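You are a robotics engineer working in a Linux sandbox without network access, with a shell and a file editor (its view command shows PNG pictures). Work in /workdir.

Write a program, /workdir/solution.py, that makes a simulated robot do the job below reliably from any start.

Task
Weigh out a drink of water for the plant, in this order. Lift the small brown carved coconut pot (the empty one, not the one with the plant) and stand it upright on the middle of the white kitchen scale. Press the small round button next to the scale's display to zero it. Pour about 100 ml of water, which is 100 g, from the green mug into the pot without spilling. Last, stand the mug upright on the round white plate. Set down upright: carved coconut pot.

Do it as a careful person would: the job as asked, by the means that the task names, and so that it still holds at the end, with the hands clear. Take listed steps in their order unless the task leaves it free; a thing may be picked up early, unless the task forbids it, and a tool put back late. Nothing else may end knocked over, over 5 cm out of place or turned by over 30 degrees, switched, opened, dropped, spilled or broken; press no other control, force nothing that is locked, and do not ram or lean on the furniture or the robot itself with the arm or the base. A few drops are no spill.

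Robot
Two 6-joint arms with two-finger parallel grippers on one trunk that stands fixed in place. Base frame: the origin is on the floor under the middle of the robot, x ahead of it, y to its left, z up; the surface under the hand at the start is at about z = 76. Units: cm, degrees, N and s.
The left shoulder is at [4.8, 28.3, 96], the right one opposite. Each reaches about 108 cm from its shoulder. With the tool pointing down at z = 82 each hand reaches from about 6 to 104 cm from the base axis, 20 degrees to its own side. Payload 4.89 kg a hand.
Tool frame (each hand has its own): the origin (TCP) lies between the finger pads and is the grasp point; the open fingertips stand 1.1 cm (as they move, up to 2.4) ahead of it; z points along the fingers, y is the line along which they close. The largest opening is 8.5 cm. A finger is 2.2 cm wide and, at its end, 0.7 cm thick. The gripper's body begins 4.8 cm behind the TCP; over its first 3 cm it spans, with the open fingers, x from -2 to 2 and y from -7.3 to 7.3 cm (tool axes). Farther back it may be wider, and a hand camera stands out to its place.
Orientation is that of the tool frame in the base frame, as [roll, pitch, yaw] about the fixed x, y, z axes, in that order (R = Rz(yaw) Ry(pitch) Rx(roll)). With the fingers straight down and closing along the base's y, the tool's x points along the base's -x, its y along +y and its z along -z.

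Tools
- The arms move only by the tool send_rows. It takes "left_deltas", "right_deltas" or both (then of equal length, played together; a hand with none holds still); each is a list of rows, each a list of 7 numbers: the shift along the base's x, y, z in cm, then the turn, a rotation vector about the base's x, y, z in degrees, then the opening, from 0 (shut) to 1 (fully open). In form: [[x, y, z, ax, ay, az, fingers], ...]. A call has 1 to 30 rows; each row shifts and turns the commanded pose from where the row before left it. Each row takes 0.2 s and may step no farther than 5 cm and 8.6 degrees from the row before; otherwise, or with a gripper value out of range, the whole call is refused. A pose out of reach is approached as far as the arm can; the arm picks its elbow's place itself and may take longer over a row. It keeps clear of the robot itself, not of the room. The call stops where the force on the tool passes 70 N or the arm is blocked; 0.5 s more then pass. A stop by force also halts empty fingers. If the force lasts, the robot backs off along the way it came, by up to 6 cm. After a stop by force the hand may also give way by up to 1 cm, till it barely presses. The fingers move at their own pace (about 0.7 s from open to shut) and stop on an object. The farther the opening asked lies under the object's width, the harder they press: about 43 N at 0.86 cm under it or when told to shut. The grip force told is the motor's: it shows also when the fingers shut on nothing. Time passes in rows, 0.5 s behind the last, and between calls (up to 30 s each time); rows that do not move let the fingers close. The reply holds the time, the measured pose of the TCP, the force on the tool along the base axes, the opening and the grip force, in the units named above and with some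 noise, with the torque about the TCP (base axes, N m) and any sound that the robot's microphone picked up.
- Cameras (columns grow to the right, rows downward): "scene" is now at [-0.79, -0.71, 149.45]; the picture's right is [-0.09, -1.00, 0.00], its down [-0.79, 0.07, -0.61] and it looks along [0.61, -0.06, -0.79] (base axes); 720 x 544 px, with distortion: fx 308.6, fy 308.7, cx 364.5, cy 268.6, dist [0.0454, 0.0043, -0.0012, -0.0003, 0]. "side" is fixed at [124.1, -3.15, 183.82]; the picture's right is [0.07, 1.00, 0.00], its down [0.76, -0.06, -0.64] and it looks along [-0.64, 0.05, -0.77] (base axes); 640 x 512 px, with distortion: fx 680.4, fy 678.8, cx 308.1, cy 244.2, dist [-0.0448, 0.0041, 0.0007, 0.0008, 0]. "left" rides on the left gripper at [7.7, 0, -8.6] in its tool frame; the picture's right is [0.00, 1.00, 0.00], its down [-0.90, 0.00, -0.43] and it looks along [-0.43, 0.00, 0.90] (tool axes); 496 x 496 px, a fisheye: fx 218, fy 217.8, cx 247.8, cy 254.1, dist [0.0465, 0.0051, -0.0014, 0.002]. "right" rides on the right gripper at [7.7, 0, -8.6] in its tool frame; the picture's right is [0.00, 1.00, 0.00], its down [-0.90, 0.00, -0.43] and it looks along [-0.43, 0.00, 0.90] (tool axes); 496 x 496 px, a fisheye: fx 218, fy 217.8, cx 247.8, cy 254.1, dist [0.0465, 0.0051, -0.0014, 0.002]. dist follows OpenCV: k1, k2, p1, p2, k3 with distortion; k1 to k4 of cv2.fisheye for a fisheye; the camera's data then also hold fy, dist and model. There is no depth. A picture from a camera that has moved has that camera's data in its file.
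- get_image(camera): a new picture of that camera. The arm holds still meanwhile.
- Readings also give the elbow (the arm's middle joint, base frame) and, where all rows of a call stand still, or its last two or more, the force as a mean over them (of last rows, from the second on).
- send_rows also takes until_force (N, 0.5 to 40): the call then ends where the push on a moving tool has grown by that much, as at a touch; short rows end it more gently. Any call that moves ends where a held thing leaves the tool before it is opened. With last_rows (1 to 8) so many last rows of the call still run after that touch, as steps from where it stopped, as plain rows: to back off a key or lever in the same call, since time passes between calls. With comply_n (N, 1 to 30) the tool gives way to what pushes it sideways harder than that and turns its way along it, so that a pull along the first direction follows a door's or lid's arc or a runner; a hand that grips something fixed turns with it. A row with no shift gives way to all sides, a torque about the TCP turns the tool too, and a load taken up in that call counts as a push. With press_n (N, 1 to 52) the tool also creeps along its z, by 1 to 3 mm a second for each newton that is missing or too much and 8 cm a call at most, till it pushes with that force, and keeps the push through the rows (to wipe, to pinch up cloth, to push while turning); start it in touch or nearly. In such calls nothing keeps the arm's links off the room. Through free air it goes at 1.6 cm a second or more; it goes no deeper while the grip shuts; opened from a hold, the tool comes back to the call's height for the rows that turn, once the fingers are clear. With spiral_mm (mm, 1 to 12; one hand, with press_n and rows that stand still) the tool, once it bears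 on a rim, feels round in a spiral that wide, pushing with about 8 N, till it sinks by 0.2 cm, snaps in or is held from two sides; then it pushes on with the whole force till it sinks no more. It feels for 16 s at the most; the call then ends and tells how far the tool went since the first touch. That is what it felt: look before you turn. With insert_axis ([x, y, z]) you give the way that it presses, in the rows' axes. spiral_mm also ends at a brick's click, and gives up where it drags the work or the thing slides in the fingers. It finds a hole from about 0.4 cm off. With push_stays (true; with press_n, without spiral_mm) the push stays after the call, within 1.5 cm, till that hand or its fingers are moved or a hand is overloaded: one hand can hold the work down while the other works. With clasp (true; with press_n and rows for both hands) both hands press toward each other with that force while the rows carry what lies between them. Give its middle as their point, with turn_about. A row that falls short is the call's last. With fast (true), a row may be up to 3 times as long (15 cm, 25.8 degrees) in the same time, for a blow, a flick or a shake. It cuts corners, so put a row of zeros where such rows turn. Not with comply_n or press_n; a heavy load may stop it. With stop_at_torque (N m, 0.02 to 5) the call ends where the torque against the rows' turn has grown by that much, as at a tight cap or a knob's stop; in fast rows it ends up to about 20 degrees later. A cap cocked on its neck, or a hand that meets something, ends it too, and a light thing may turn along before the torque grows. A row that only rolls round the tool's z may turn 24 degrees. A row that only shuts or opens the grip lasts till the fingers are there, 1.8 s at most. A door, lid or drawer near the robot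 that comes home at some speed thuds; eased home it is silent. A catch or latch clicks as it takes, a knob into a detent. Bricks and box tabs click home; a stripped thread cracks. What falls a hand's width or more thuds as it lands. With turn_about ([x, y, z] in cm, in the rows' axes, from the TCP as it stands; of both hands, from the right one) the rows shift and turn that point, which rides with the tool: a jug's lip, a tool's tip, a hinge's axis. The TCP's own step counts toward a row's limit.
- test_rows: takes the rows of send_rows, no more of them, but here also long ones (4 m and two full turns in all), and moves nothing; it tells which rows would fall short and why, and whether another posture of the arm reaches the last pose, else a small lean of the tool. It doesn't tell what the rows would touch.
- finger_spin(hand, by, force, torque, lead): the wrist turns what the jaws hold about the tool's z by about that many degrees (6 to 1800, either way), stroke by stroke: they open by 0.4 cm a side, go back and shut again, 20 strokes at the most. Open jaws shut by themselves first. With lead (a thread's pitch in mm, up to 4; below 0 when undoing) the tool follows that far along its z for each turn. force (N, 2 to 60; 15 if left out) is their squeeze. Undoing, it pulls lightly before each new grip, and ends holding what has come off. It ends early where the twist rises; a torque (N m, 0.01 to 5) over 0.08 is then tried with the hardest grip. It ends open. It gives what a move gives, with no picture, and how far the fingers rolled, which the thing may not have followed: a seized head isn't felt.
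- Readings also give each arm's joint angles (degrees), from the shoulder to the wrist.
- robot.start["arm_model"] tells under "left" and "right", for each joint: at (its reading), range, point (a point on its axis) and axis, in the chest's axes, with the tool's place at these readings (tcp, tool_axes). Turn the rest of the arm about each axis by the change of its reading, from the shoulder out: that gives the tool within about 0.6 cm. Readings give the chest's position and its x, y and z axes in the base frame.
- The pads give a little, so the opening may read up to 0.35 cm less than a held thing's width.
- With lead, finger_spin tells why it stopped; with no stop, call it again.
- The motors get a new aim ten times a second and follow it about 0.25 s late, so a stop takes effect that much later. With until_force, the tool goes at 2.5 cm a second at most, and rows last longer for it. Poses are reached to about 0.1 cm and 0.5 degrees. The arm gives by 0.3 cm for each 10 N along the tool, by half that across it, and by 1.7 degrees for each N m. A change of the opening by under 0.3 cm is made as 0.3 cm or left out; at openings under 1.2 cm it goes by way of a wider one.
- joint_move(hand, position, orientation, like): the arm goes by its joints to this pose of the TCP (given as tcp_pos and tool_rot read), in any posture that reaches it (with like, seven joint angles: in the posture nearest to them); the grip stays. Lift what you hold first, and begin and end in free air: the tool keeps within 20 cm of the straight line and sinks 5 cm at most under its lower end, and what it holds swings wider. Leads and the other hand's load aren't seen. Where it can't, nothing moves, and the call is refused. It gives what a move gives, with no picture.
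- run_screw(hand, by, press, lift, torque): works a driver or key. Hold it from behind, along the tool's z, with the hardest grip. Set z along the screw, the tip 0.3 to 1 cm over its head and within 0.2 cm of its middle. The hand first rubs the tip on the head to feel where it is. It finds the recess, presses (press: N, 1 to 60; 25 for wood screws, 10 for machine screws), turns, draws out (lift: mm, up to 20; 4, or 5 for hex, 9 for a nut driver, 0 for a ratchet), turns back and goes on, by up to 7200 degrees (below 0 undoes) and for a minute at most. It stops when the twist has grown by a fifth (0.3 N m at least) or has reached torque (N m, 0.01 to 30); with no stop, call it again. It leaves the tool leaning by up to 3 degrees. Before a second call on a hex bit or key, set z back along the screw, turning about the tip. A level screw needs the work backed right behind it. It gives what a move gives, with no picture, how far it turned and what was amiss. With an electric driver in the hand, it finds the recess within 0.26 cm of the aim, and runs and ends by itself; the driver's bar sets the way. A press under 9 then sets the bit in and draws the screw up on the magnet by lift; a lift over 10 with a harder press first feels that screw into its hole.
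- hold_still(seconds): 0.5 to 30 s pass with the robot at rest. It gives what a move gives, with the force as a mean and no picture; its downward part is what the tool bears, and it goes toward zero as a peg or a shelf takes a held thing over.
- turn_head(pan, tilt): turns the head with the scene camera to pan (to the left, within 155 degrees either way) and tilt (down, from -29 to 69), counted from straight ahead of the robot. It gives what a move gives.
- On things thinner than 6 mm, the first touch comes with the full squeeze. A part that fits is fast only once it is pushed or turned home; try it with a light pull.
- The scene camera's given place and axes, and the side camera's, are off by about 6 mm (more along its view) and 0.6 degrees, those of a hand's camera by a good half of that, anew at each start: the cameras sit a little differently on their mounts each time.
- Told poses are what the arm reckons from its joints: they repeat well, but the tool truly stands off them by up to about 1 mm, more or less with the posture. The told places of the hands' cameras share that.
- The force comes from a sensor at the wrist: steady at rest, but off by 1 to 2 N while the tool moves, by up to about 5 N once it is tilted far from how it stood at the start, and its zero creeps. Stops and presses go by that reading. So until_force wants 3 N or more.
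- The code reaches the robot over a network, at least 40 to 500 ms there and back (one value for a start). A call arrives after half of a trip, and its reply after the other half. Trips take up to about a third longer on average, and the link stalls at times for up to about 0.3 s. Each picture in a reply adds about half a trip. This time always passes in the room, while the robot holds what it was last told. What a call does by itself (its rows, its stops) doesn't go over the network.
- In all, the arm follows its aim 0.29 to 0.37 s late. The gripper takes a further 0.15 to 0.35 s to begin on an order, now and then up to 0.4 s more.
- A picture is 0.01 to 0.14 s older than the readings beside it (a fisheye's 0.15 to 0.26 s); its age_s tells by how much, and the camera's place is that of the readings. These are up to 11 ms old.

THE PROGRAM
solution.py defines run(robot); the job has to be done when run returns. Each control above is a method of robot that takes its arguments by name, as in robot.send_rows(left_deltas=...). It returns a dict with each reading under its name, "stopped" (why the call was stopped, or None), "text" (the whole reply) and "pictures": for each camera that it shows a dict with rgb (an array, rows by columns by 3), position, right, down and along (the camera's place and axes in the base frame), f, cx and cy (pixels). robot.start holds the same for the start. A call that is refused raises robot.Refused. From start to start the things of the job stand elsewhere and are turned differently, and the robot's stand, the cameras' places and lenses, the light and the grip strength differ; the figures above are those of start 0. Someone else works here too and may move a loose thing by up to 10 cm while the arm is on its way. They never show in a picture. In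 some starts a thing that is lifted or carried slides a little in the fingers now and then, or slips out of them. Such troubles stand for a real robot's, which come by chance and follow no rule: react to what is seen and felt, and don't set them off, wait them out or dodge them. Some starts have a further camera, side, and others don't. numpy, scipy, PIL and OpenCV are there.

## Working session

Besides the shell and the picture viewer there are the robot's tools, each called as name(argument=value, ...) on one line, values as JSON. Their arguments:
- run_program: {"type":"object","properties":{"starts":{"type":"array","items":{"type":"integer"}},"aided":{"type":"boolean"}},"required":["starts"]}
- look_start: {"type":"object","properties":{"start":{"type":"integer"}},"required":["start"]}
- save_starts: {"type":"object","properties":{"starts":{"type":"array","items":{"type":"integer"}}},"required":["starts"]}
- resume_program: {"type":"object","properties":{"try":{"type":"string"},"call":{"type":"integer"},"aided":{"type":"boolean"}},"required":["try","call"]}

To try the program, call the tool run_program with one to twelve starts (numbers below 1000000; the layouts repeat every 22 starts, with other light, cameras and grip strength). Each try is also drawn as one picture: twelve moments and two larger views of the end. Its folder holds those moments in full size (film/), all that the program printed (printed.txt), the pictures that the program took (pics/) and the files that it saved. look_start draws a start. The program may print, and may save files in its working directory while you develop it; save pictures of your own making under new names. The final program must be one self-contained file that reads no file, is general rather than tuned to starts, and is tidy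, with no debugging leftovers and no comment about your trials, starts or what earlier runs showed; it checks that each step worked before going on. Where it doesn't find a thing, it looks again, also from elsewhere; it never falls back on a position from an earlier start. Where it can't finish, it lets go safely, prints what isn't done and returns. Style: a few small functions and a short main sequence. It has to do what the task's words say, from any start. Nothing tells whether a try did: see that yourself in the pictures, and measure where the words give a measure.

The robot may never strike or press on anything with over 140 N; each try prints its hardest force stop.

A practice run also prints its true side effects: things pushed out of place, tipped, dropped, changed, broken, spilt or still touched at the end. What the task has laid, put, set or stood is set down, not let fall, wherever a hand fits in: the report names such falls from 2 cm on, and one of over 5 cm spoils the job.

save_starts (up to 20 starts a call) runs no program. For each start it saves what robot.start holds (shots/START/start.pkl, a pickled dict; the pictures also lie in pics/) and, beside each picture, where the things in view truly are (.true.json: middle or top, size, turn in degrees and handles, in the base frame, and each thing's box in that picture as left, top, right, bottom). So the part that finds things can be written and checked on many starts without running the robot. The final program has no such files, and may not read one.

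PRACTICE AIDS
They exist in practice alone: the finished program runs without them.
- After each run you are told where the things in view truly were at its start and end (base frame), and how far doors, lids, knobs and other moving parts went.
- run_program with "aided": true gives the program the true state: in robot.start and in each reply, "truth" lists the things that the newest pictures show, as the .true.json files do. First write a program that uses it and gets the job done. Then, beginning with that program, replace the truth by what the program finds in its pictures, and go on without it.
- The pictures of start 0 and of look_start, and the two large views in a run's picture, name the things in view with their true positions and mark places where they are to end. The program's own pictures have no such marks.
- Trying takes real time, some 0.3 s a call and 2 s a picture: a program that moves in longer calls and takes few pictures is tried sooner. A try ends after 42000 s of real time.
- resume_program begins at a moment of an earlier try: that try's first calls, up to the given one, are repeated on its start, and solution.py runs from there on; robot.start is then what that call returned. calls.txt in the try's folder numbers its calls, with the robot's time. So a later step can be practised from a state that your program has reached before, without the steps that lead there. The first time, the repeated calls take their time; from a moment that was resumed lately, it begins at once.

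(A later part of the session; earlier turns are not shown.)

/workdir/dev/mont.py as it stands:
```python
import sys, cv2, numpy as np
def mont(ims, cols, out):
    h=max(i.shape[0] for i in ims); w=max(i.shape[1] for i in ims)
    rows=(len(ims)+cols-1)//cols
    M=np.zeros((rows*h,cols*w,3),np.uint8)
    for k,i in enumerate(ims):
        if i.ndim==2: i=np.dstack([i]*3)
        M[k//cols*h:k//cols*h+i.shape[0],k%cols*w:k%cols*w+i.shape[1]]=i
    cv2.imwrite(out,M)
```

View /workdir/dev/m1.png

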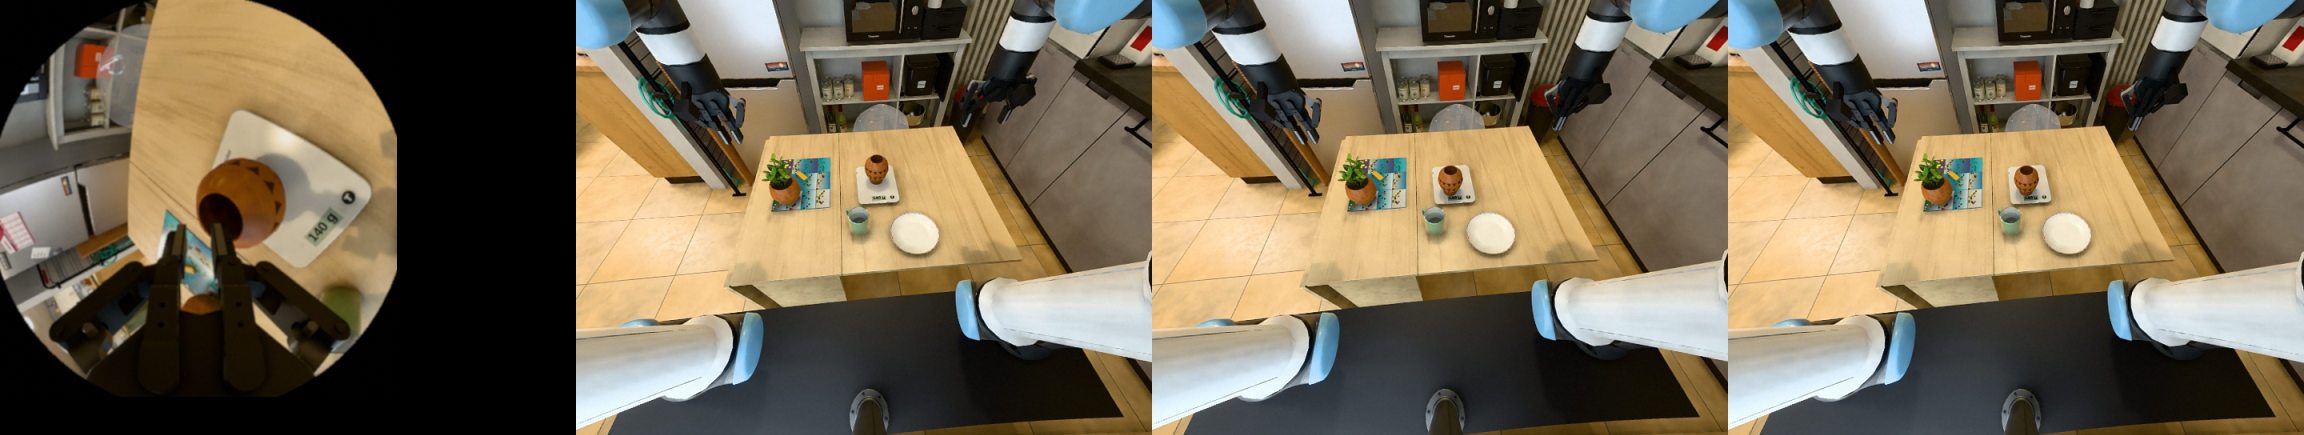

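```bash
cd /workdir; cat dev/core.py
```

```text
"""Weigh 100 g of water from the green mug into the coconut pot on the kitchen scale.

Lengths are in cm and angles in degrees. A pose is [x, y, z, heading, lean, roll]: the hand's camera side
faces the heading, and the fingers point down, leaning toward the heading and rolled to its left.
"""
from contextlib import suppress

import cv2
import numpy as np
from scipy.optimize import least_squares
from scipy.spatial.transform import Rotation

UP = np.array([0.0, 0.0, 1.0])
TABLE_Z = 76.0
POT_HEIGHT, MOUTH_RADIUS = 11.8, 2.43
MUG_HEIGHT, MUG_BORE = 8.5, 3.45
PLATE_RADIUS, PLATE_HEIGHT, PLATE_FLOOR = 8.55, 2.0, 0.9
SCALE_HEIGHT = 1.8
PAN, DISPLAY, BUTTON = (1.8, 0.0), (-8.6, 0.0), (-8.6, -5.5)  # from the scale's middle, x away from its user
PARKED = {"left": [48, 28, 116, 180, 0, 0], "right": [48, -34, 116, 180, 0, 0]}
WRIST_STOP = {"left": -35, "right": 35}  # the heading that a hand can't turn through
CLEARANCE = 1.4  # under a carried thing, over the scale and the plate
WANTED, NEAR_ENOUGH = 100, 6  # grams
DRY_TILT, FIRST_TILT, LAST_TILT = 30, 60, 80  # of the mug: nothing runs yet, a part of the drink runs, it is empty
GRAMS_PER_DEGREE = 4.85  # what the mug gives up for more tilt


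class Failed(Exception):
    """A step can't be finished."""


class NotThere(Failed):
    """A thing isn't where it was thought to be."""


def toward(degrees):
    """The level unit vector(s) with this heading."""
    a = np.radians(degrees)
    return np.stack([np.cos(a), np.sin(a), 0 * a], -1)


def heading_of(vector):
    return np.degrees(np.arctan2(vector[1], vector[0]))


def apart(a, b):
    """Distance over the table."""
    return np.hypot(a[0] - b[0], a[1] - b[1])


def orientation(heading, lean, roll):
    return Rotation.from_euler("ZYX", [heading, -lean, 180 + roll], degrees=True)


def ramp(x, zero, one):
    return np.clip((x - zero) / (one - zero), 0, 1)


# ---------------------------------------------------------------- seeing

class View:
    """A picture with its camera. Colours are taken relative to the table's, which cancels the light."""

    def __init__(self, picture, mount=np.zeros(6)):
        self.picture = picture
        self.remount(mount)
        red, green, blue = np.log(picture["rgb"].astype(np.float32) + 8).transpose(2, 0, 1)
        light = (red + green + blue) / 3
        x, y = np.meshgrid(np.arange(30.0, 80), np.arange(-40.0, 30))
        table = np.dstack([x, y, 0 * x + TABLE_Z])
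        lit = self.sample(light, table) > np.log(50)
        wood = lit & (self.sample(red - blue, table) > np.median(self.sample(red - blue, table)[lit]) - 0.15)
        self.green, self.blue, self.light = (
            c - np.median(self.sample(c, table)[wood]) for c in (green - red, blue - green, light))

    def remount(self, mount):
        """Correct the told camera by a shift and a turn in its own axes."""
        axes = np.array([self.picture[k] for k in ("right", "down", "along")], float)
        self.place = self.picture["position"] + mount[:3] @ axes
        self.axes = Rotation.from_rotvec(mount[3:], degrees=True).as_matrix() @ axes
        return self

    def project(self, points):
        x, y, z = np.moveaxis((points - self.place) @ self.axes.T, -1, 0)
        lens, k = self.picture, self.picture["dist"]
        if lens["model"] == "fisheye":
            r = np.hypot(x, y) + 1e-9
            t = np.arctan2(r, z)
            s = t * np.polyval([k[3], k[2], k[1], k[0], 1], t * t) / r
            u, v = x * s, y * s
        else:
            x, y = x / np.maximum(z, 1), y / np.maximum(z, 1)
            r2 = x * x + y * y
            s = np.polyval([k[4], k[1], k[0], 1], r2)
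            u = x * s + 2 * k[2] * x * y + k[3] * (r2 + 2 * x * x)
            v = y * s + 2 * k[3] * x * y + k[2] * (r2 + 2 * y * y)
        return np.stack([lens["cx"] + lens["f"] * u, lens["cy"] + lens["fy"] * v], -1)

    def sample(self, image, grid):
        """The image's values at a 2-D grid of points in the room."""
        return cv2.remap(image, self.project(grid).astype(np.float32), None, cv2.INTER_LINEAR)

    def shade(self, name):
        """For each pixel, how well it fits the named colour, from 0 to 1."""
        if name.startswith("not "):
            return 1 - self.shade(name[4:])
        g, b, light = self.green, self.blue, self.light
        neutral = ramp(b, 0.08, 0.18) * ramp(b, 0.55, 0.4) * ramp(abs(g - 0.15), 0.2, 0.1)
        return {"white": neutral * ramp(light, -0.45, -0.25),
                "grey": neutral * ramp(light, -1.6, -1.2) * ramp(light, 0.2, 0.05),
                "blank": ramp(light, -1.3, -0.1) * ramp(g - b, 0.02, -0.12),
                "wood": ramp(g + b, 0.3, 0.1),
                "brown": ramp(g, -0.12, -0.25),
                "dim": ramp(light, -0.2, -0.8),
                "dark": ramp(light, -1.0, -1.6),
                "green": ramp(g, 0.08, 0.2) * ramp(g - b, 0.05, 0.2) * ramp(g - b, 1.0, 0.7) * ramp(b, 0.25, 0.15),
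                "leaf": ramp(g, 0.2, 0.35) * ramp(b, -0.3, -0.5)}[name]


def disc(inner, outer, at=(0, 0)):
    return lambda u, v: abs(np.hypot(u - at[0], v - at[1]) - (inner + outer) / 2) <= (outer - inner) / 2


def box(half_depth, half_width, at=(0, 0)):
    return lambda u, v: (abs(u - at[0]) <= half_depth) & (abs(v - at[1]) <= half_width)


def round_scale(u, v):
    return box(13.5, 11)(u, v) & ~box(11.9, 9.4)(u, v)


LOOKS = {  # the least score that counts, and the parts of each thing: colour, height and shape
    "pot": (0.5, [("dark", 12.6, disc(0, 2)), ("not dark", 12.6, disc(3, 4)), ("not leaf", 12.6, disc(0, 5)),
                  ("brown", 7.6, disc(0, 4.5))]),
    "plant": (0.1, [("leaf", 14, disc(0, 5)), ("brown", 5, disc(0, 6))]),
    "mug": (0.15, [("grey", 8.5, disc(0, 3)), ("not grey", 8.5, disc(4, 5)), ("green", 1, disc(0, 3.5))]),
    "plate": (0.7, [("white", 2, disc(0, 8)), ("not white", 2, disc(9.5, 11))]),
    "scale": (0.07, [("white", 1.8, box(10.5, 8)), ("not white", 1.8, round_scale),
                     ("not blank", 1.8, box(1, 2.6, DISPLAY)), ("white", 1.8, box(0.6, 7, (-6, 0))),
                     ("dim", 1.8, disc(0, 0.8, BUTTON)), ("white", 1.8, disc(1.3, 2, BUTTON))]),
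}


def spot(view, name):
    """Search the whole table for a thing by its coloured parts. Gives [x, y, z of its top, yaw] or None."""
    best, parts = LOOKS[name]
    y, x = np.meshgrid(np.arange(-70, 60, 0.5), np.arange(12, 100, 0.5))
    v, u = np.meshgrid(*[np.arange(-15, 15.1, 0.5)] * 2)
    maps = [view.sample(view.shade(shade), np.dstack([x, y, 0 * x + TABLE_Z + height])) for shade, height, _ in parts]
    found = None
    for yaw in range(-180, 180, 4) if name == "scale" else [0]:
        c, s, _ = toward(yaw)
        masks = [np.float32(shape(c * u + s * v, c * v - s * u)) for _, _, shape in parts]
        score = np.prod([cv2.filter2D(m, -1, mask / mask.sum()) for m, mask in zip(maps, masks)], 0)
        i = np.unravel_index(score.argmax(), score.shape)
        if score[i] > best:
            best, found = score[i], np.array([x[i], y[i], TABLE_Z + parts[0][1], yaw])
    return found


def circle(centre, radius, heading=0.0, tilt=0.0, span=180):
    """Points on a circle that is tipped toward the heading, up to span each side of it, and their outward directions."""
    outward = Rotation.from_euler("ZY", [heading, tilt], degrees=True).apply(toward(np.arange(-span, span, 4)))
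    return centre + radius * outward, outward


def fit(view, image, outline, guess, spread, step):
    """Lay outline(values) on the edge at which the image rises outward by at least step.

    The values begin with x and y; spread is how far each may be from its guess.
    Gives the values and the share of the outline that lies on such an edge.
    """
    image = cv2.GaussianBlur(image, (0, 0), 0.7)
    points, outward = outline(np.array(guess, float))
    pixel = np.median(np.linalg.norm(points - view.place, axis=1)) / view.picture["f"]
    grid = np.arange(-spread[0], spread[0] + 0.01, 0.15)
    shifts = np.array([[[x, y, 0]] for x in grid for y in grid])
    outside, inside = (view.sample(image, shifts + (points + side * outward)[::2]) for side in (0.2, -0.15))
    values = guess + np.pad(shifts[np.clip(outside - inside, -step, 3 * step).mean(1).argmax(), 0, :2], (0, len(guess) - 2))
    for width in (0.5, 0.35, 0.25, 0.2):
        points, outward = outline(values)
        along = np.arange(-width - 1.5 * pixel, width + 1.5 * pixel, pixel / 4)
        profile = view.sample(image, points[:, None] + along[:, None] * outward[:, None])
        rise = profile[:, 12:] - profile[:, :-12]
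        clear = rise.max(1) > step
        edge = points + along[6 + rise.argmax(1), None] * outward
        at, tangent = view.project(edge), np.roll(view.project(points), 1, 0) - np.roll(view.project(points), -1, 0)
        normal = tangent[:, ::-1] * (1, -1) / np.linalg.norm(tangent, axis=1)[:, None]

        def misses(trial):
            return clear * ((view.project(outline(trial)[0]) - at) * normal).sum(1)

        for _ in range(3):
            weight = 1 / np.hypot(1, misses(values) * pixel / (0.2 * width))
            values = least_squares(lambda t: np.r_[weight * misses(t), 2 * (t - guess) / spread], values, max_nfev=3).x
    return values, np.mean(clear & (abs(misses(values)) < 1.2))


def see_mouth(view, guess):
    """The middle of the pot's mouth, or None if it isn't near the guess."""
    mouth, share = fit(view, view.light, lambda c: circle(c, MOUTH_RADIUS), guess[:3], [3, 3, 1], 0.25)
    return mouth if share > 0.55 else None


def see_plate(view, guess):
    """The middle of the plate's rim, by the half that a held mug leaves in sight, or None."""
    ahead = heading_of(-view.axes[1])
    rim, share = fit(view, view.shade("wood"), lambda c: circle(c, PLATE_RADIUS, ahead, span=84),
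                     guess[:3], [3, 3, 0.03], 0.3)
    return rim if share > 0.6 else None


def see_mug(view, guess):
    """The middle of the standing mug's rim and the heading of its handle, or None if it isn't near the guess."""
    rim, share = fit(view, view.green - view.blue, lambda c: circle(c, MUG_BORE), guess[:3], [3, 3, 1], 0.12)
    spokes = rim - 1.3 * UP + toward(np.arange(360))[:, None] * np.arange(4.6, 6.3, 0.2)[:, None]
    score = view.sample(view.shade("green"), spokes).mean(1)
    score = sum(np.roll(score, k) for k in range(-3, 4)) / 7
    return np.r_[rim, score.argmax()] if share > 0.55 else None


def see_held_mug(view, guess, heading):
    """The middle of the held mug's rim and its tilt toward the heading, or None."""
    rim, share = fit(view, view.green - view.blue, lambda c: circle(c[:3], MUG_BORE, heading, c[3]),
                     guess, [1.5, 1.5, 1.5, 10], 0.12)
    return rim if share > 0.5 else None


def on_scale(scale, offset):
    """A point on the top of the scale, which is given as [x, y, z of its top, yaw]."""
    return scale[:3] + offset[0] * toward(scale[3]) + offset[1] * toward(scale[3] + 90)


def panel_outline(scale):
    """The edges of the scale's button and display."""
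    points, outward = circle(on_scale(scale, BUTTON), 0.87)
    for side, away, length in [(0, 1.17, 2.7), (90, 2.97, 0.9), (180, 1.17, 2.7), (270, 2.97, 0.9)]:
        out, along = toward(scale[3] + side), toward(scale[3] + side + 90)
        edge = on_scale(scale, DISPLAY) + away * out + np.arange(-length, length, 0.12)[:, None] * along
        points, outward = np.r_[points, edge], np.r_[outward, 0 * edge + out]
    return points, outward


def see_scale(view, guess):
    """The scale, by its display and button, or None if they aren't near the guess."""
    scale, share = fit(view, view.shade("blank"), panel_outline, guess, [3, 3, 0.5, 8], 0.2)
    return scale if share > 0.55 else None


SEE = {"pot": see_mouth, "plate": see_plate, "mug": see_mug, "scale": see_scale}

STROKES = {  # the display's characters as pen strokes: x, y pairs in half millimetres
    "0": "11 26 7 24 4 18 4 9 7 3 11 2 15 3 18 10 18 19 15 24 11 26",
    "1": "5 22 12 26 12 2 5 2 19 2",
    "2": "5 22 7 24 11 26 16 24 18 20 15 14 7 8 4 3 19 2",
    "3": "4 22 9 26 14 25 18 21 15 14 10 14 15 13 19 7 15 2 6 3 4 5",
    "4": "16 2 16 25 13 25 2 8 20 8",
    "5": "17 25 6 26 5 15 12 16 17 14 19 7 17 4 12 2 7 3 4 5",
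    "6": "17 23 14 26 7 24 4 16 5 6 10 2 17 4 19 11 15 15 11 15 4 12",
    "7": "4 26 19 25 12 14 8 2",
    "8": "9 14 5 19 5 24 11 26 17 24 18 18 5 11 5 5 11 2 18 5 19 9 14 15",
    "9": "5 4 9 2 15 3 19 10 17 22 12 26 6 24 4 19 5 13 14 12 19 16",
    "g": "30 16 23 19 17 18 15 10 17 3 27 2 30 8 30 19 30 -2 28 -5 22 -7 17 -5",
}


def drawn_reading(grams):
    """The display's ink for this weight, at half a millimetre to a pixel."""
    text = f"{grams}g"
    size = 1.09 if grams < 100 else 1.0
    ink = np.zeros((200, 472), np.uint8)
    for k, character in enumerate(text):
        x, y = np.array(STROKES[character].split(), float).reshape(-1, 2).T
        line = np.c_[59.5 + size * (x + 22.25 * (k - len(text) / 2) - 6.6), 25 + size * (7.7 - y)]
        cv2.polylines(ink, [np.int32(4 * line + 0.5)], False, 255, round(20 * size))
    return cv2.GaussianBlur(cv2.resize(np.float32(ink), (118, 50), interpolation=cv2.INTER_AREA), (0, 0), 1.5)


def read_display(view, scale):
    """The grams that the scale shows, or None if they can't be made out."""
    right, down = np.meshgrid(np.arange(-3.4, 3.4, 0.05), np.arange(-1.7, 1.7, 0.05))
    grid = on_scale(scale, DISPLAY) - right[..., None] * toward(scale[3] + 90) - down[..., None] * toward(scale[3])
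    ink = cv2.morphologyEx(view.sample(np.exp(view.light), grid), cv2.MORPH_BLACKHAT, np.ones((15, 15), np.uint8))
    ink /= 0.8 * cv2.blur(cv2.dilate(ink, np.ones((55, 21), np.uint8)), (15, 15)) + 0.2 * ink.max() + 1e-6
    scores = [cv2.matchTemplate(ink, drawn_reading(grams), cv2.TM_CCOEFF_NORMED).max() for grams in range(250)]
    return int(np.argmax(scores)) if max(scores) > 0.83 else None


# ---------------------------------------------------------------- moving

def raised(pose, height):
    return pose + np.r_[0, 0, height, 0, 0, 0]


def backed(pose, way):
    """The pose drawn back along the fingers."""
    return pose - np.r_[orientation(*pose[3:]).apply([0, 0, way]), 0, 0, 0]


def between(start, goal, share, obstacle):
    """The pose that lies this share of the way along a line, or along an arc if there is an obstacle to go round."""
    pose = start + share * (goal - start)
    if obstacle is not None:
        first, last = (heading_of(p[:2] - obstacle[:2]) for p in (start, goal))
        radius = (1 - share) * apart(start, obstacle) + share * apart(goal, obstacle)
        pose[:2] = obstacle[:2] + radius * toward(first + share * ((last - first + 180) % 360 - 180))[:2]
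    return pose


class Hand:
    def __init__(self, robot, name):
        self.robot, self.name, self.reply = robot, name, robot.start
        self.mount = np.zeros(6)  # how its camera truly sits
        self.width = 8.5  # of the open fingers
        self.origin = self.obstacle = None  # while shut on a thing: where it was taken, and what it is carried round
< truncated lines 317-325 >
...ound(yaw), -pitch, roll % 360 - 180]

    def wound(self, heading):
        """The same heading, counted within the wrist's range."""
        return (heading - WRIST_STOP[self.name]) % 360 + WRIST_STOP[self.name]

    def rows(self, poses):
        """The rows that pass through the poses, as an argument of send_rows."""
        opening = self.width / 8.5 if self.origin is None else 0.0
        rows = [[*(b - a)[:3], *(orientation(*b[3:]) * orientation(*a[3:]).inv()).as_rotvec(degrees=True), opening]
                for a, b in zip([self.pose, *poses], poses)]
        return {self.name + "_deltas": np.array(rows).tolist()}

    def reaches(self, poses):
        steps = [p for a, b in zip([self.pose, *poses], poses) for p in np.linspace(a, b, 5)[1:]]
        return "fall short" not in self.robot.test_rows(**self.rows(steps))["text"]

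    def follow(self, poses, **options):
        self.reply = self.robot.send_rows(**self.rows(poses), **options)

    def move(self, goal):
        """Go to a pose, easing in and out, and slowly with a thing in the hand."""
        start, goal = self.pose, np.array(goal, float)
        step = 4.8 if self.origin is None else 1.6
        count = 1 + int(max(np.linalg.norm((goal - start)[:3]) / step, abs(goal - start)[3:].sum() / 8.4))
        if count > 26:
            self.move(between(start, goal, 0.5, self.obstacle))
            self.move(goal)
        elif abs(goal - start)[:3].max() > 0.15 or abs(goal - start)[3:].max() > 0.8:
            shares = np.cumsum(np.convolve(np.ones(count) / count, np.ones(4) / 4))
            self.follow([between(start, goal, share, self.obstacle) for share in shares])
            if self.reply["stopped"] or np.linalg.norm((goal - self.pose)[:3]) > 1:
                raise Failed(f"the {self.name} hand was stopped on its way")

    def travel(self, goal):
        """Go to a pose by way of a height that clears everything on the table."""
        for pose in (self.pose, goal):
            self.move(np.r_[pose[:2], max(pose[2], TABLE_Z + 24), pose[3:]])
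        self.move(goal)

    def feel(self, goal, force):
        """Creep to a pose, stopping at a touch. Gives the way that was left."""
        count = min(30, 2 + int(np.linalg.norm((goal - self.pose)[:3]) / 0.25))
        self.follow(np.linspace(self.pose, goal, count)[1:], until_force=force)
        return np.linalg.norm((goal - self.pose)[:3])

    def look(self):
        self.reply = self.robot.hold_still(seconds=0.5)
        return View(self.robot.get_image(camera=self.name)["pictures"][self.name], self.mount)

    def open(self, width):
        self.width, self.origin, self.obstacle = width, None, None
        self.follow([self.pose] * 3)

    def take(self, thinnest, thickest, obstacle):
        """Shut the fingers on a thing that is to be carried round the obstacle."""
        self.origin, self.obstacle = self.pose, obstacle
        self.follow([self.pose] * 3)
        if not thinnest < self.reading("gripper_width") < thickest:
            self.open(self.width)
            raise Failed(f"the {self.name} hand missed its grip")

    def put_down(self, gap):
        """Lower the held thing until it bears on what lies about gap under it, let go and back off."""
        goal = raised(self.pose, -gap - 1.2)
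        if self.feel(goal, 3.5) > 1.8:
            self.feel(goal, 6)
        self.open(self.width)
        self.move(backed(self.pose, 6))

    def withdraw(self):
        """Stand a thing that is still held back where it was taken, and park."""
        if self.origin is not None and self.reading("gripper_width") > 0.3:
            with suppress(Failed):
                self.move(raised(self.origin, 3.5))
            self.put_down(self.pose[2] - self.origin[2])
        self.open(self.width)
        self.move(backed(self.pose, 5))
        self.travel(PARKED[self.name])


def persist(step, hand, *arguments):
    """Do a step with one hand, beginning afresh if it fails. The hand ends empty and parked."""
    for _ in range(5):
        try:
            return step(hand, *arguments)
        except (Failed, hand.robot.Refused) as failure:
            reason = str(failure)
        finally:
            hand.withdraw()
    raise Failed(reason)


def find(robot, name):
    """Look for a thing with the head's camera, from several directions if need be, then with the hands'."""
    for camera, pan, tilt in [("scene", -5, 55), ("scene", 15, 48), ("scene", -25, 62), ("left", 0, 0), ("right", 0, 0)]:
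        if camera == "scene":
            robot.turn_head(pan=pan, tilt=tilt)
        found = spot(View(robot.get_image(camera=camera)["pictures"][camera]), name)
        if found is not None:
            return found
    raise Failed(f"the {name} can't be found standing on the table")


def settle_over(hand, name, thing, viewpoint):
    """Move to the thing's viewpoint and look, until it is seen where it was thought to be."""
    for _ in range(4):
        hand.move(viewpoint(thing))
        thing, before = SEE[name](hand.look(), thing), thing
        if thing is None:
            break
        if apart(thing, before) < 0.8:
            hand.move(viewpoint(thing))
            return thing
    raise NotThere(f"the {name} can't be made out from near by")


def carry_to(hand, name, thing, viewpoint):
    """Settle over a thing with a load in the hand. If the thing has been moved, go back and find it anew."""
    start = hand.pose
    for _ in range(2):
        with suppress(NotThere):
            return settle_over(hand, name, thing, viewpoint)
        hand.move(start)
        thing = find(hand.robot, name)
    return settle_over(hand, name, thing, viewpoint)


def weigh(hand, scale):
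    """What the scale shows, once two looks from different places agree."""
    start, readings = hand.pose, []
    for x, z in [(0, 0), (-2, 0), (-4, 2), (0, 3), (-6, 0), (-3, 5)]:
        hand.move(start + np.r_[x * toward(scale[3]) + z * UP, 0, 0, 0])
        readings.append(read_display(hand.look(), scale))
        if readings[-1] is not None and readings[-1] in readings[:-1]:
            hand.move(start)
            return readings[-1]
    raise Failed("the scale's display can't be read")


def calibrate(hand):
    """Find how the hand's camera sits on its mount, by seeing the scale's panel from five sides."""
    def marks(scale):
        return np.array([on_scale(scale, BUTTON), on_scale(scale, (DISPLAY[0], 2))])

    def misses(values):
        pixels = [view.remount(values[:6]).project(marks(values[6:])) - at for view, at in sightings]
        return np.r_[np.ravel(pixels), 0.5 * values[:6]]

    scale, sightings = find(hand.robot, "scale"), []
    for x, y, z, *angles in [(3, 0, 22, 180, 0, 0), (3, 2, 11, 230, 30, 0), (7, -3, 11, 230, -15, 0),
                             (1, -6, 11, 135, -15, 0), (2, -3, 11, 150, 8, 0)]:
        (hand.move if sightings else hand.travel)(np.r_[on_scale(scale, DISPLAY) + [x, y, z], angles])
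        view = hand.look()
        scale = see_scale(view, scale)
        if scale is None:
            raise NotThere("the scale can't be made out from near by")
        sightings.append((view, view.project(marks(scale))))
    best = least_squares(misses, np.r_[hand.mount, scale])
    if abs(best.fun[:-6]).max() > 2:
        raise Failed("the views of the scale don't agree")
    hand.mount = best.x[:6]


# ---------------------------------------------------------------- the pot and the scale

def pot_pose(mouth, heading, roll):
    """The pose in which the fingers pinch the pot's sloping wall."""
    return backed(np.r_[mouth[:3] + 2.6 * toward(heading + 90), heading, 0, roll], 0.5)


def pick_pot(hand):
    """Take the pot by its wall, with the hand's narrow side to the plant, and lift it."""
    mouth, plant, mug = (find(hand.robot, name) for name in ("pot", "plant", "mug"))

    def grip(mouth):
        return pot_pose(mouth, np.clip(heading_of(mouth[:2] - plant[:2]), -135, -60) % 360, 36)

    hand.open(1.9)
    hand.travel(raised(backed(grip(mouth), 4.5), 6))
    for height in (6, 0):
        mouth = settle_over(hand, "pot", mouth, lambda m: raised(backed(grip(m), 4.5), height))
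    if hand.feel(grip(mouth), 4) > 0.8:
        raise Failed("the fingers didn't get over the pot's wall")
    hand.take(0.3, 1.3, mug)
    hand.move(pot_pose(np.r_[mouth[:2], TABLE_Z + SCALE_HEIGHT + CLEARANCE + POT_HEIGHT], hand.pose[3], 40))


def mouth_on(scale):
    """Where the mouth of the pot is when it stands on the middle of the scale."""
    return on_scale(scale, PAN) + POT_HEIGHT * UP


def stand_pot_on_scale(hand):
    def over(scale):
        return pot_pose(mouth_on(scale) + CLEARANCE * UP, 290, 40)

    scale = find(hand.robot, "scale")
    pick_pot(hand)
    scale = carry_to(hand, "scale", scale, over)
    hand.put_down(CLEARANCE)
    mouth = see_mouth(hand.look(), mouth_on(scale))
    if mouth is None or apart(mouth, mouth_on(scale)) > 1.2:
        raise Failed("the pot doesn't stand on the middle of the scale")


def zero_scale(hand):
    """Press the button with the shut fingers, and see the display go to nought. Gives the scale's place."""
    def over(scale):
        return np.r_[on_scale(scale, BUTTON) + 5 * UP, hand.wound(scale[3] + 180), 0, 0]

    scale = find(hand.robot, "scale")
    hand.open(0)
    hand.travel(over(scale))
    scale = settle_over(hand, "scale", scale, over)
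    hand.feel(raised(over(scale), -3.2), 5)
    hand.move(over(scale))
    if weigh(hand, scale) > 1:
        raise Failed("the scale didn't go to zero")
    return scale


# ---------------------------------------------------------------- the mug

def mug_grip(hand, mug):
    """The pose that takes the mug across its body from above, with the handle behind the fingers."""
    headings = [hand.wound(mug[3] + 180 + turn) for turn in range(-38, 39, 4)]
    for heading in sorted(headings, key=lambda h: (h < 70, abs(h - 180))):
        grip = np.r_[mug[:3] - 2.7 * UP, heading, 25, 0]
        if hand.reaches([backed(grip, 13), grip]):
            return grip
    raise Failed("the mug is out of reach")


def mug_pose(hand, rim, heading, tilt=0.0):
    """The pose that puts the middle of the held mug's rim at this place, tipped toward the heading."""
    offset, lean = hand.hold
    return np.r_[rim - orientation(heading, lean - tilt, 0).apply(offset), hand.wound(heading), lean - tilt, 0]


def carried_at(place):
    """Where the mug's rim is when it is carried low over this place."""
    return np.r_[place[:2], TABLE_Z + PLATE_HEIGHT + CLEARANCE + MUG_HEIGHT]


def check_hold(hand):
    """See how the mug lies in the fingers now, as it may have slid or tipped."""
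    view, pose, (offset, lean) = hand.look(), hand.pose, hand.hold
    turn = orientation(*pose[3:])
    rim = see_held_mug(view, np.r_[pose[:3] + turn.apply(offset), lean - pose[4]], pose[3])
    if rim is not None:
        hand.hold = turn.inv().apply(rim[:3] - pose[:3]), pose[4] + rim[3]
    if rim is None or np.linalg.norm(hand.hold[0]) < 1.2 or abs(hand.hold[1] - 25) > 12:
        raise Failed("the mug isn't held well")


def pick_mug(hand, obstacle):
    """Take the mug and lift it."""
    def above(mug):
        return np.r_[mug[:3] + [6, 0, 12], 180, 0, 0]

    mug = find(hand.robot, "mug")
    hand.open(8.5)
    hand.travel(above(mug))
    mug = settle_over(hand, "mug", mug, above)
    for way in (13, 6):
        mug = settle_over(hand, "mug", mug, lambda m: backed(mug_grip(hand, m), way))
    if hand.feel(mug_grip(hand, mug), 4) > 0.5:
        raise Failed("the fingers didn't get round the mug")
    hand.take(7, 7.8, obstacle)
    hand.hold = orientation(*hand.pose[3:]).inv().apply(mug[:3] - hand.pose[:3]), hand.pose[4]
    check_hold(hand)
    hand.move(mug_pose(hand, carried_at(mug), hand.pose[3]))
    check_hold(hand)


def tip_mug(hand, mouth, heading, tilt):
    """Tip the mug over the pot and back in one go: a slow or halting stream would run down its side."""
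    def pose(tilt):
        sin, cos = np.sin(np.radians(tilt)), np.cos(np.radians(tilt))
        lip = mouth + (2.7 * cos + 0.5) / sin * UP  # as low as the mug's wall clears the pot
        return mug_pose(hand, lip + 3.6 * (sin * UP - cos * toward(heading)), heading, tilt)

    start = hand.pose
    hand.move(pose(DRY_TILT))
    tilts = [*np.arange(tilt, DRY_TILT, -4)[::-1], *[tilt] * 4, *np.arange(tilt - 8, DRY_TILT, -8), DRY_TILT]
    hand.follow([pose(t) for t in tilts])
    if hand.reply["stopped"]:
        raise Failed("the pouring was stopped")
    hand.move(start)


def pour(hand, scale):
    """Pour a part of the drink, then tip the mug as much farther as the scale says is missing. Gives the grams."""
    def near(scale):
        return mug_pose(hand, carried_at(mouth_on(scale) - 14 * toward(scale[3] + 90)), scale[3] + 90)

    def beside(mouth):
        return mug_pose(hand, mouth - 11 * toward(scale[3] + 90) + 5.7 * UP, scale[3] + 90)

    scale = carry_to(hand, "scale", scale, near)
    mouth, tilt = mouth_on(scale), None
    for _ in range(8):
        mouth = settle_over(hand, "pot", mouth, beside)
        grams = weigh(hand, scale)
        if grams >= WANTED - NEAR_ENOUGH or tilt == LAST_TILT:
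            break
        tilt = FIRST_TILT if tilt is None else min(tilt + (WANTED - grams) / GRAMS_PER_DEGREE, LAST_TILT)
        check_hold(hand)
        tip_mug(hand, mouth, scale[3] + 90, tilt)
    hand.move(near(scale))
    return grams


def stand_mug_on_plate(hand, plate):
    def over(plate):
        return mug_pose(hand, carried_at(plate), 120)

    check_hold(hand)
    plate = carry_to(hand, "plate", plate, over)
    check_hold(hand)
    hand.move(over(plate))
    hand.put_down(PLATE_HEIGHT + CLEARANCE - PLATE_FLOOR)
    mug = see_mug(hand.look(), np.r_[plate[:2], TABLE_Z + PLATE_FLOOR + MUG_HEIGHT])
    if mug is None or apart(mug, plate) > 2:
        raise Failed("the mug doesn't stand on the middle of the plate")


def weigh_out_water(hand, scale, plate):
    """Take the mug, pour from it and stand it on the plate. Gives the grams poured."""
    pick_mug(hand, mouth_on(scale))
    grams = pour(hand, scale)
    stand_mug_on_plate(hand, plate)
    return grams


def run(robot):
    left, right = Hand(robot, "left"), Hand(robot, "right")
    to_do = ["stand the pot on the scale", "zero the scale", "pour the water and stand the mug on the plate"]
    try:
        left.travel(PARKED["left"])
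        persist(calibrate, right)
        persist(calibrate, left)
        persist(stand_pot_on_scale, left)
        to_do.pop(0)
        scale = persist(zero_scale, right)
        to_do.pop(0)
        grams = persist(weigh_out_water, right, scale, find(robot, "plate"))
        print(f"The scale shows {grams} g." if abs(grams - WANTED) <= 10 else f"Not done: {grams} g were poured.")
    except (Failed, robot.Refused) as failure:
        print(f"Not done: {'; '.join(to_do)}. Reason: {failure}.")
```

```bash
cd /workdir; cat dev/debug.py; ls; ls dev; ls runs 2>/dev/null | tail -20
```

```text
# ======================= debug wrappers (practice only)
import pickle as _pk, time as _tm, traceback as _tb
_LOG = []; _T = {}; _N = [0]; _run = run; _t0 = _tm.time(); _now = [0]
def _true(name):
    t = _T.get({'see_mouth': 'carved coconut bowl', 'see_mug': 'mug', 'see_plate': 'dessert plate', 'see_scale': 'kitchen scale pan'}[name])
    if t is None: return None
    if name == 'see_mouth': return np.array(t['centre']) + [0, 0, 5.9]
    if name == 'see_mug': return np.r_[np.array(t['centre']) - 1.5 * toward(t['yaw']) + [0, 0, 4.2], t['yaw'] % 360]
    if name == 'see_plate': return np.array(t['centre']) + [0, 0, 1]
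    return np.r_[np.array(t['top']) - 1.8 * toward(t['yaw'] + 90), (t['yaw'] + 270) % 360 - 180]
_fit = fit; _share = [0]
def fit(*a, **k):
    r = _fit(*a, **k); _share[0] = r[1]; return r
def _wrap(name):
    f = globals()[name]
    def g(view, guess, *a):
        r = f(view, guess, *a); t = _true(name)
        _LOG.append(dict(kind=name, n=_N[0], guess=guess, result=r, true=t, mount=getattr(view, '_mount', None), share=_share[0]))
        if r is None: print(f'[{_N[0]}] {name} NONE share {_share[0]:.2f} guess', np.round(guess, 1), 'true', t)
        elif apart(r, guess) > 2.3: print(f'[{_N[0]}] {name} far', np.round(guess, 1), np.round(r, 1))
        return r
    globals()[name] = g
for _n in ('see_mouth', 'see_mug', 'see_plate', 'see_scale'): _wrap(_n)
SEE.update(pot=see_mouth, plate=see_plate, mug=see_mug, scale=see_scale)
_rd = read_display
def read_display(view, scale):
    r = _rd(view, scale); _LOG.append(dict(kind='read', n=_N[0], scale=scale, result=r, mount=view._mount)); return r
_w = weigh
def weigh(hand, scale):
    k = len(_LOG)
    try: return _w(hand, scale)
    finally: print('weigh', [e['result'] for e in _LOG[k:] if e['kind'] == 'read'])
_sp = spot
def spot(view, name):
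    r = _sp(view, name); _LOG.append(dict(kind='spot', n=_N[0], name=name, result=r))
    if r is None: print(f'[{_N[0]}] spot {name} NONE')
    return r
_tip = tip_mug
def tip_mug(hand, mouth, heading, tilt):
    t = _tm.time(); _tip(hand, mouth, heading, tilt); _LOG.append(dict(kind='tip', n=_N[0], tilt=tilt, mouth=mouth, hold=hand.hold)); print(f'tip {tilt:.1f} lean {hand.hold[1]:.1f} real {_tm.time() - t:.0f}')
_ch = check_hold
def check_hold(hand):
    old = hand.hold
    try: _ch(hand)
    finally:
        _LOG.append(dict(kind='hold', n=_N[0], old=old, new=hand.hold, share=_share[0], pose=hand.pose, mount=hand.mount))
        if np.linalg.norm(old[0] - hand.hold[0]) > 0.25 or abs(old[1] - hand.hold[1]) > 2 or _share[0] < 0.65: print(f'[{_N[0]}] hold', old[0].round(2), round(old[1], 1), '->', hand.hold[0].round(2), round(hand.hold[1], 1), 'share', round(_share[0], 2))
def _step(name):
    f = globals()[name]
    def g(*a):
        try: return f(*a)
        except Exception as e: print(f'FAIL [{_N[0]}] t={_now[0]} {name}:', repr(e)[:300], [x.name for x in _tb.extract_tb(e.__traceback__)][2:]); raise
    globals()[name] = g
for _n in ('calibrate', 'stand_pot_on_scale', 'zero_scale', 'weigh_out_water'): _step(_n)
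_look = Hand.look
def _look2(self):
    v = _look(self); v._mount = self.mount.copy()
    _LOG.append(dict(kind='look', n=_N[0], hand=self.name, pose=self.pose, mount=self.mount.copy(), force=self.reading('contact_force'), width=self.reading('gripper_width'), truth=dict(_T), caller=[f.name for f in _tb.extract_stack()[-4:-1]]))
    return v
Hand.look = _look2
_feel = Hand.feel
def _feel2(self, goal, force):
    r = _feel(self, goal, force); _LOG.append(dict(kind='feel', n=_N[0], left=r, force=force, caller=_tb.extract_stack()[-2].name, pose=self.pose, F=self.reading('contact_force'), width=self.reading('gripper_width'))); return r
Hand.feel = _feel2
class _Spy:
    def __init__(s, r): s._r = r; s.start = r.start; s.Refused = r.Refused
    def __getattr__(s, k):
        f = getattr(s._r, k)
        def g(**a):
            r = f(**a); _now[0] = r.get('time', _now[0])
            if k == 'get_image':
                _N[0] += 1
                p = dict(r['pictures'][a['camera']]); p['rgb'] = cv2.imencode('.png', p['rgb'])[1]
                _LOG.append(dict(kind='pic', n=_N[0], camera=a['camera'], pic=p))
            else: _LOG.append(dict(kind='call', n=_N[0], call=k, args=a, text=r['text']))
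            t = r.get('truth')
            if t: _T.update({x['name']: x for x in (t['things'] if isinstance(t, dict) else t)})
            heard = [l for l in r['text'].split('\n') if 'heard' in l and l != 'heard: click']
            if k != 'test_rows' and (r.get('stopped') and 'as was asked' not in r['stopped'] or heard): print('!', k, r.get('time'), (r.get('stopped') or '')[:200], heard)
            return r
        return g
def run(robot):
    np.set_printoptions(suppress=True, linewidth=200)
    try: _run(_Spy(robot))
    finally:
        _pk.dump(_LOG, open('log.pkl', 'wb')); print('real', round(_tm.time() - _t0), 'robot', _now[0])
dev
pics
runs
shots
solution.py
start0
t1.py
D.pkl
S.pkl
S2.pkl
base.py
cam.py
col.py
core.py
core_old.py
debug.py
disp.pkl
drops.py
exp_pot.py
geo.py
kin.py
kin2.py
kin3.py
kin4.py
lastcalls.py
lg.py
m1.png
m2.png
m3.png
mkpour.py
mont.py
ocr_fit.py
ocr_fit2.py
pm.py
pv.py
replay.py
summ.py
t_disp.py
t_disp2.py
t_fill.py
t_find.py
t_marg.py
t_marg2.py
t_mug.py
t_mug2.py
t_new.py
t_new2.py
t_new3.py
t_spot.py
tspot.py
vis.py
012_start6
012_start7
013_start10
013_start11
013_start8
013_start9
014_start10
014_start11
014_start8
014_start9
015_start56
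015_start57
015_start58
015_start59
015_start60
015_start61
015_start62
015_start63
015_start64
015_start65
```

```bash
cd /workdir; sed -n 310,330p dev/core.py; cat dev/lg.py; cat dev/lastcalls.py; cat runs/015_start57/printed.txt; ls runs/015_start57 runs/015_start57/film; sed -n 1,200p runs/015_start57/calls.txt | cut -c1-200 | tail -70
```

```text
class Hand:
    def __init__(self, robot, name):
        self.robot, self.name, self.reply = robot, name, robot.start
        self.mount = np.zeros(6)  # how its camera truly sits
        self.width = 8.5  # of the open fingers
        self.origin = self.obstacle = None  # while shut on a thing: where it was taken, and what it is carried round
        self.hold = None  # of the mug: its rim's middle in the tool frame, and the hand's lean when it is upright

    def reading(self, key):
        return np.array(self.reply[f"{self.name}_{key}"])

    @property
    def pose(self):
        roll, pitch, yaw = self.reading("tool_rot")
        return np.r_[self.reading("tcp_pos"), self.wound(yaw), -pitch, roll % 360 - 180]

    def wound(self, heading):
        """The same heading, counted within the wrist's range."""
        return (heading - WRIST_STOP[self.name]) % 360 + WRIST_STOP[self.name]

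    def rows(self, poses):
import sys,glob,pickle; sys.path.insert(0,'/workdir/dev')
import cv2, numpy as np
from mont import mont
np.set_printoptions(suppress=True,linewidth=200,precision=3)
def getlog(r):
    L=pickle.load(open(glob.glob(f'/workdir/runs/{r}*/log.pkl')[0],'rb'))
    pics={}
    for e in L:
        if e['kind']=='pic':
            p=dict(e['pic']); p['rgb']=cv2.imdecode(p['rgb'],1); p['camera']=e['camera']; pics[e['n']]=p
    return L,pics
from lg import *
L,P=getlog(sys.argv[1]); C=[e for e in L if e['kind']=='call' and e['call']=='send_rows']
for e in eval('C['+sys.argv[2]+']'):
    a=e['args']; k=[k for k in a if 'deltas' in k][0]; h=k[:-7]; o='right' if h=='left' else 'left'
    print('>>',e['n'],k,len(a[k]),np.array(a[k]).sum(0)[:6]); print(' ; '.join(l[:330] for l in e['text'].split('\n') if not l.startswith((o,'chest','head',h+'_mom',h+'_gra'))))
! send_rows 147.0 stopped in row 7 (right hand): the force on the tool passed its limit at 70 N (the readings are from after the stop); the commanded pose is now the measured one []
FAIL [23] t=147.0 zero_scale: Failed('the right hand was stopped on its way') ['travel', 'move']
[25] see_scale NONE share 0.01 guess [ 12.  -63.5  77.8  -4. ] true None
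FAIL [25] t=166.8 zero_scale: NotThere("the scale can't be made out from near by") ['settle_over']
FAIL [26] t=186.4 zero_scale: Failed('the right hand was stopped on its way') ['travel', 'move']
Not done: zero the scale; pour the water and stand the mug on the plate. Reason: the right hand was stopped on its way.
real 309 robot 189.5
runs/015_start57:
calls.txt
film
film.png
log.pkl
pics
printed.txt
solution.py

runs/015_start57/film:
00_0s.png
01_14s.png
02_32s.png
03_45s.png
04_63s.png
05_77s.png
06_91s.png
07_114s.png
08_136s.png
09_156s.png
10_176s.png
11_190s.png
40 66.9 s hold_still
41 67.1 s get_image
42 68.8 s send_rows
43 70.6 s send_rows
44 72.4 s send_rows
45 75.8 s send_rows
46 77.0 s turn_head
47 77.2 s get_image
48 80.5 s turn_head
49 80.7 s get_image
50 82.2 s turn_head
51 82.4 s get_image
52 83.8 s turn_head
53 84.0 s get_image
54 86.6 s send_rows
55 91.4 s send_rows
56 93.0 s send_rows
57 94.2 s hold_still
58 94.4 s get_image
59 96.1 s send_rows
60 97.3 s hold_still
61 97.5 s get_image
62 99.5 s send_rows
63 100.7 s hold_still
64 100.9 s get_image
65 105.7 s send_rows
66 107.5 s send_rows
67 109.2 s send_rows
68 114.0 s send_rows
69 115.4 s hold_still
70 115.6 s get_image
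71 117.7 s send_rows
72 118.9 s hold_still
73 119.1 s get_image
74 121.5 s send_rows
75 123.3 s send_rows
76 125.1 s send_rows
77 126.3 s hold_still
78 126.5 s get_image
79 128.0 s send_rows
80 129.8 s send_rows
81 131.3 s send_rows
82 136.3 s send_rows
83 137.5 s turn_head
84 137.7 s get_image
85 142.2 s send_rows
86 144.8 s send_rows
87 147.0 s send_rows
88 148.3 s send_rows
89 150.1 s send_rows
90 152.1 s send_rows
91 154.7 s send_rows
92 155.8 s turn_head
93 156.1 s get_image
94 159.5 s send_rows
95 163.5 s send_rows
96 165.7 s send_rows
97 166.8 s hold_still
98 167.1 s get_image
99 168.8 s send_rows
100 170.5 s send_rows
101 172.5 s send_rows
102 176.5 s send_rows
103 177.7 s turn_head
104 177.9 s get_image
105 181.6 s send_rows
106 184.2 s send_rows
107 186.4 s send_rows
108 187.8 s send_rows
109 189.5 s send_rows
```

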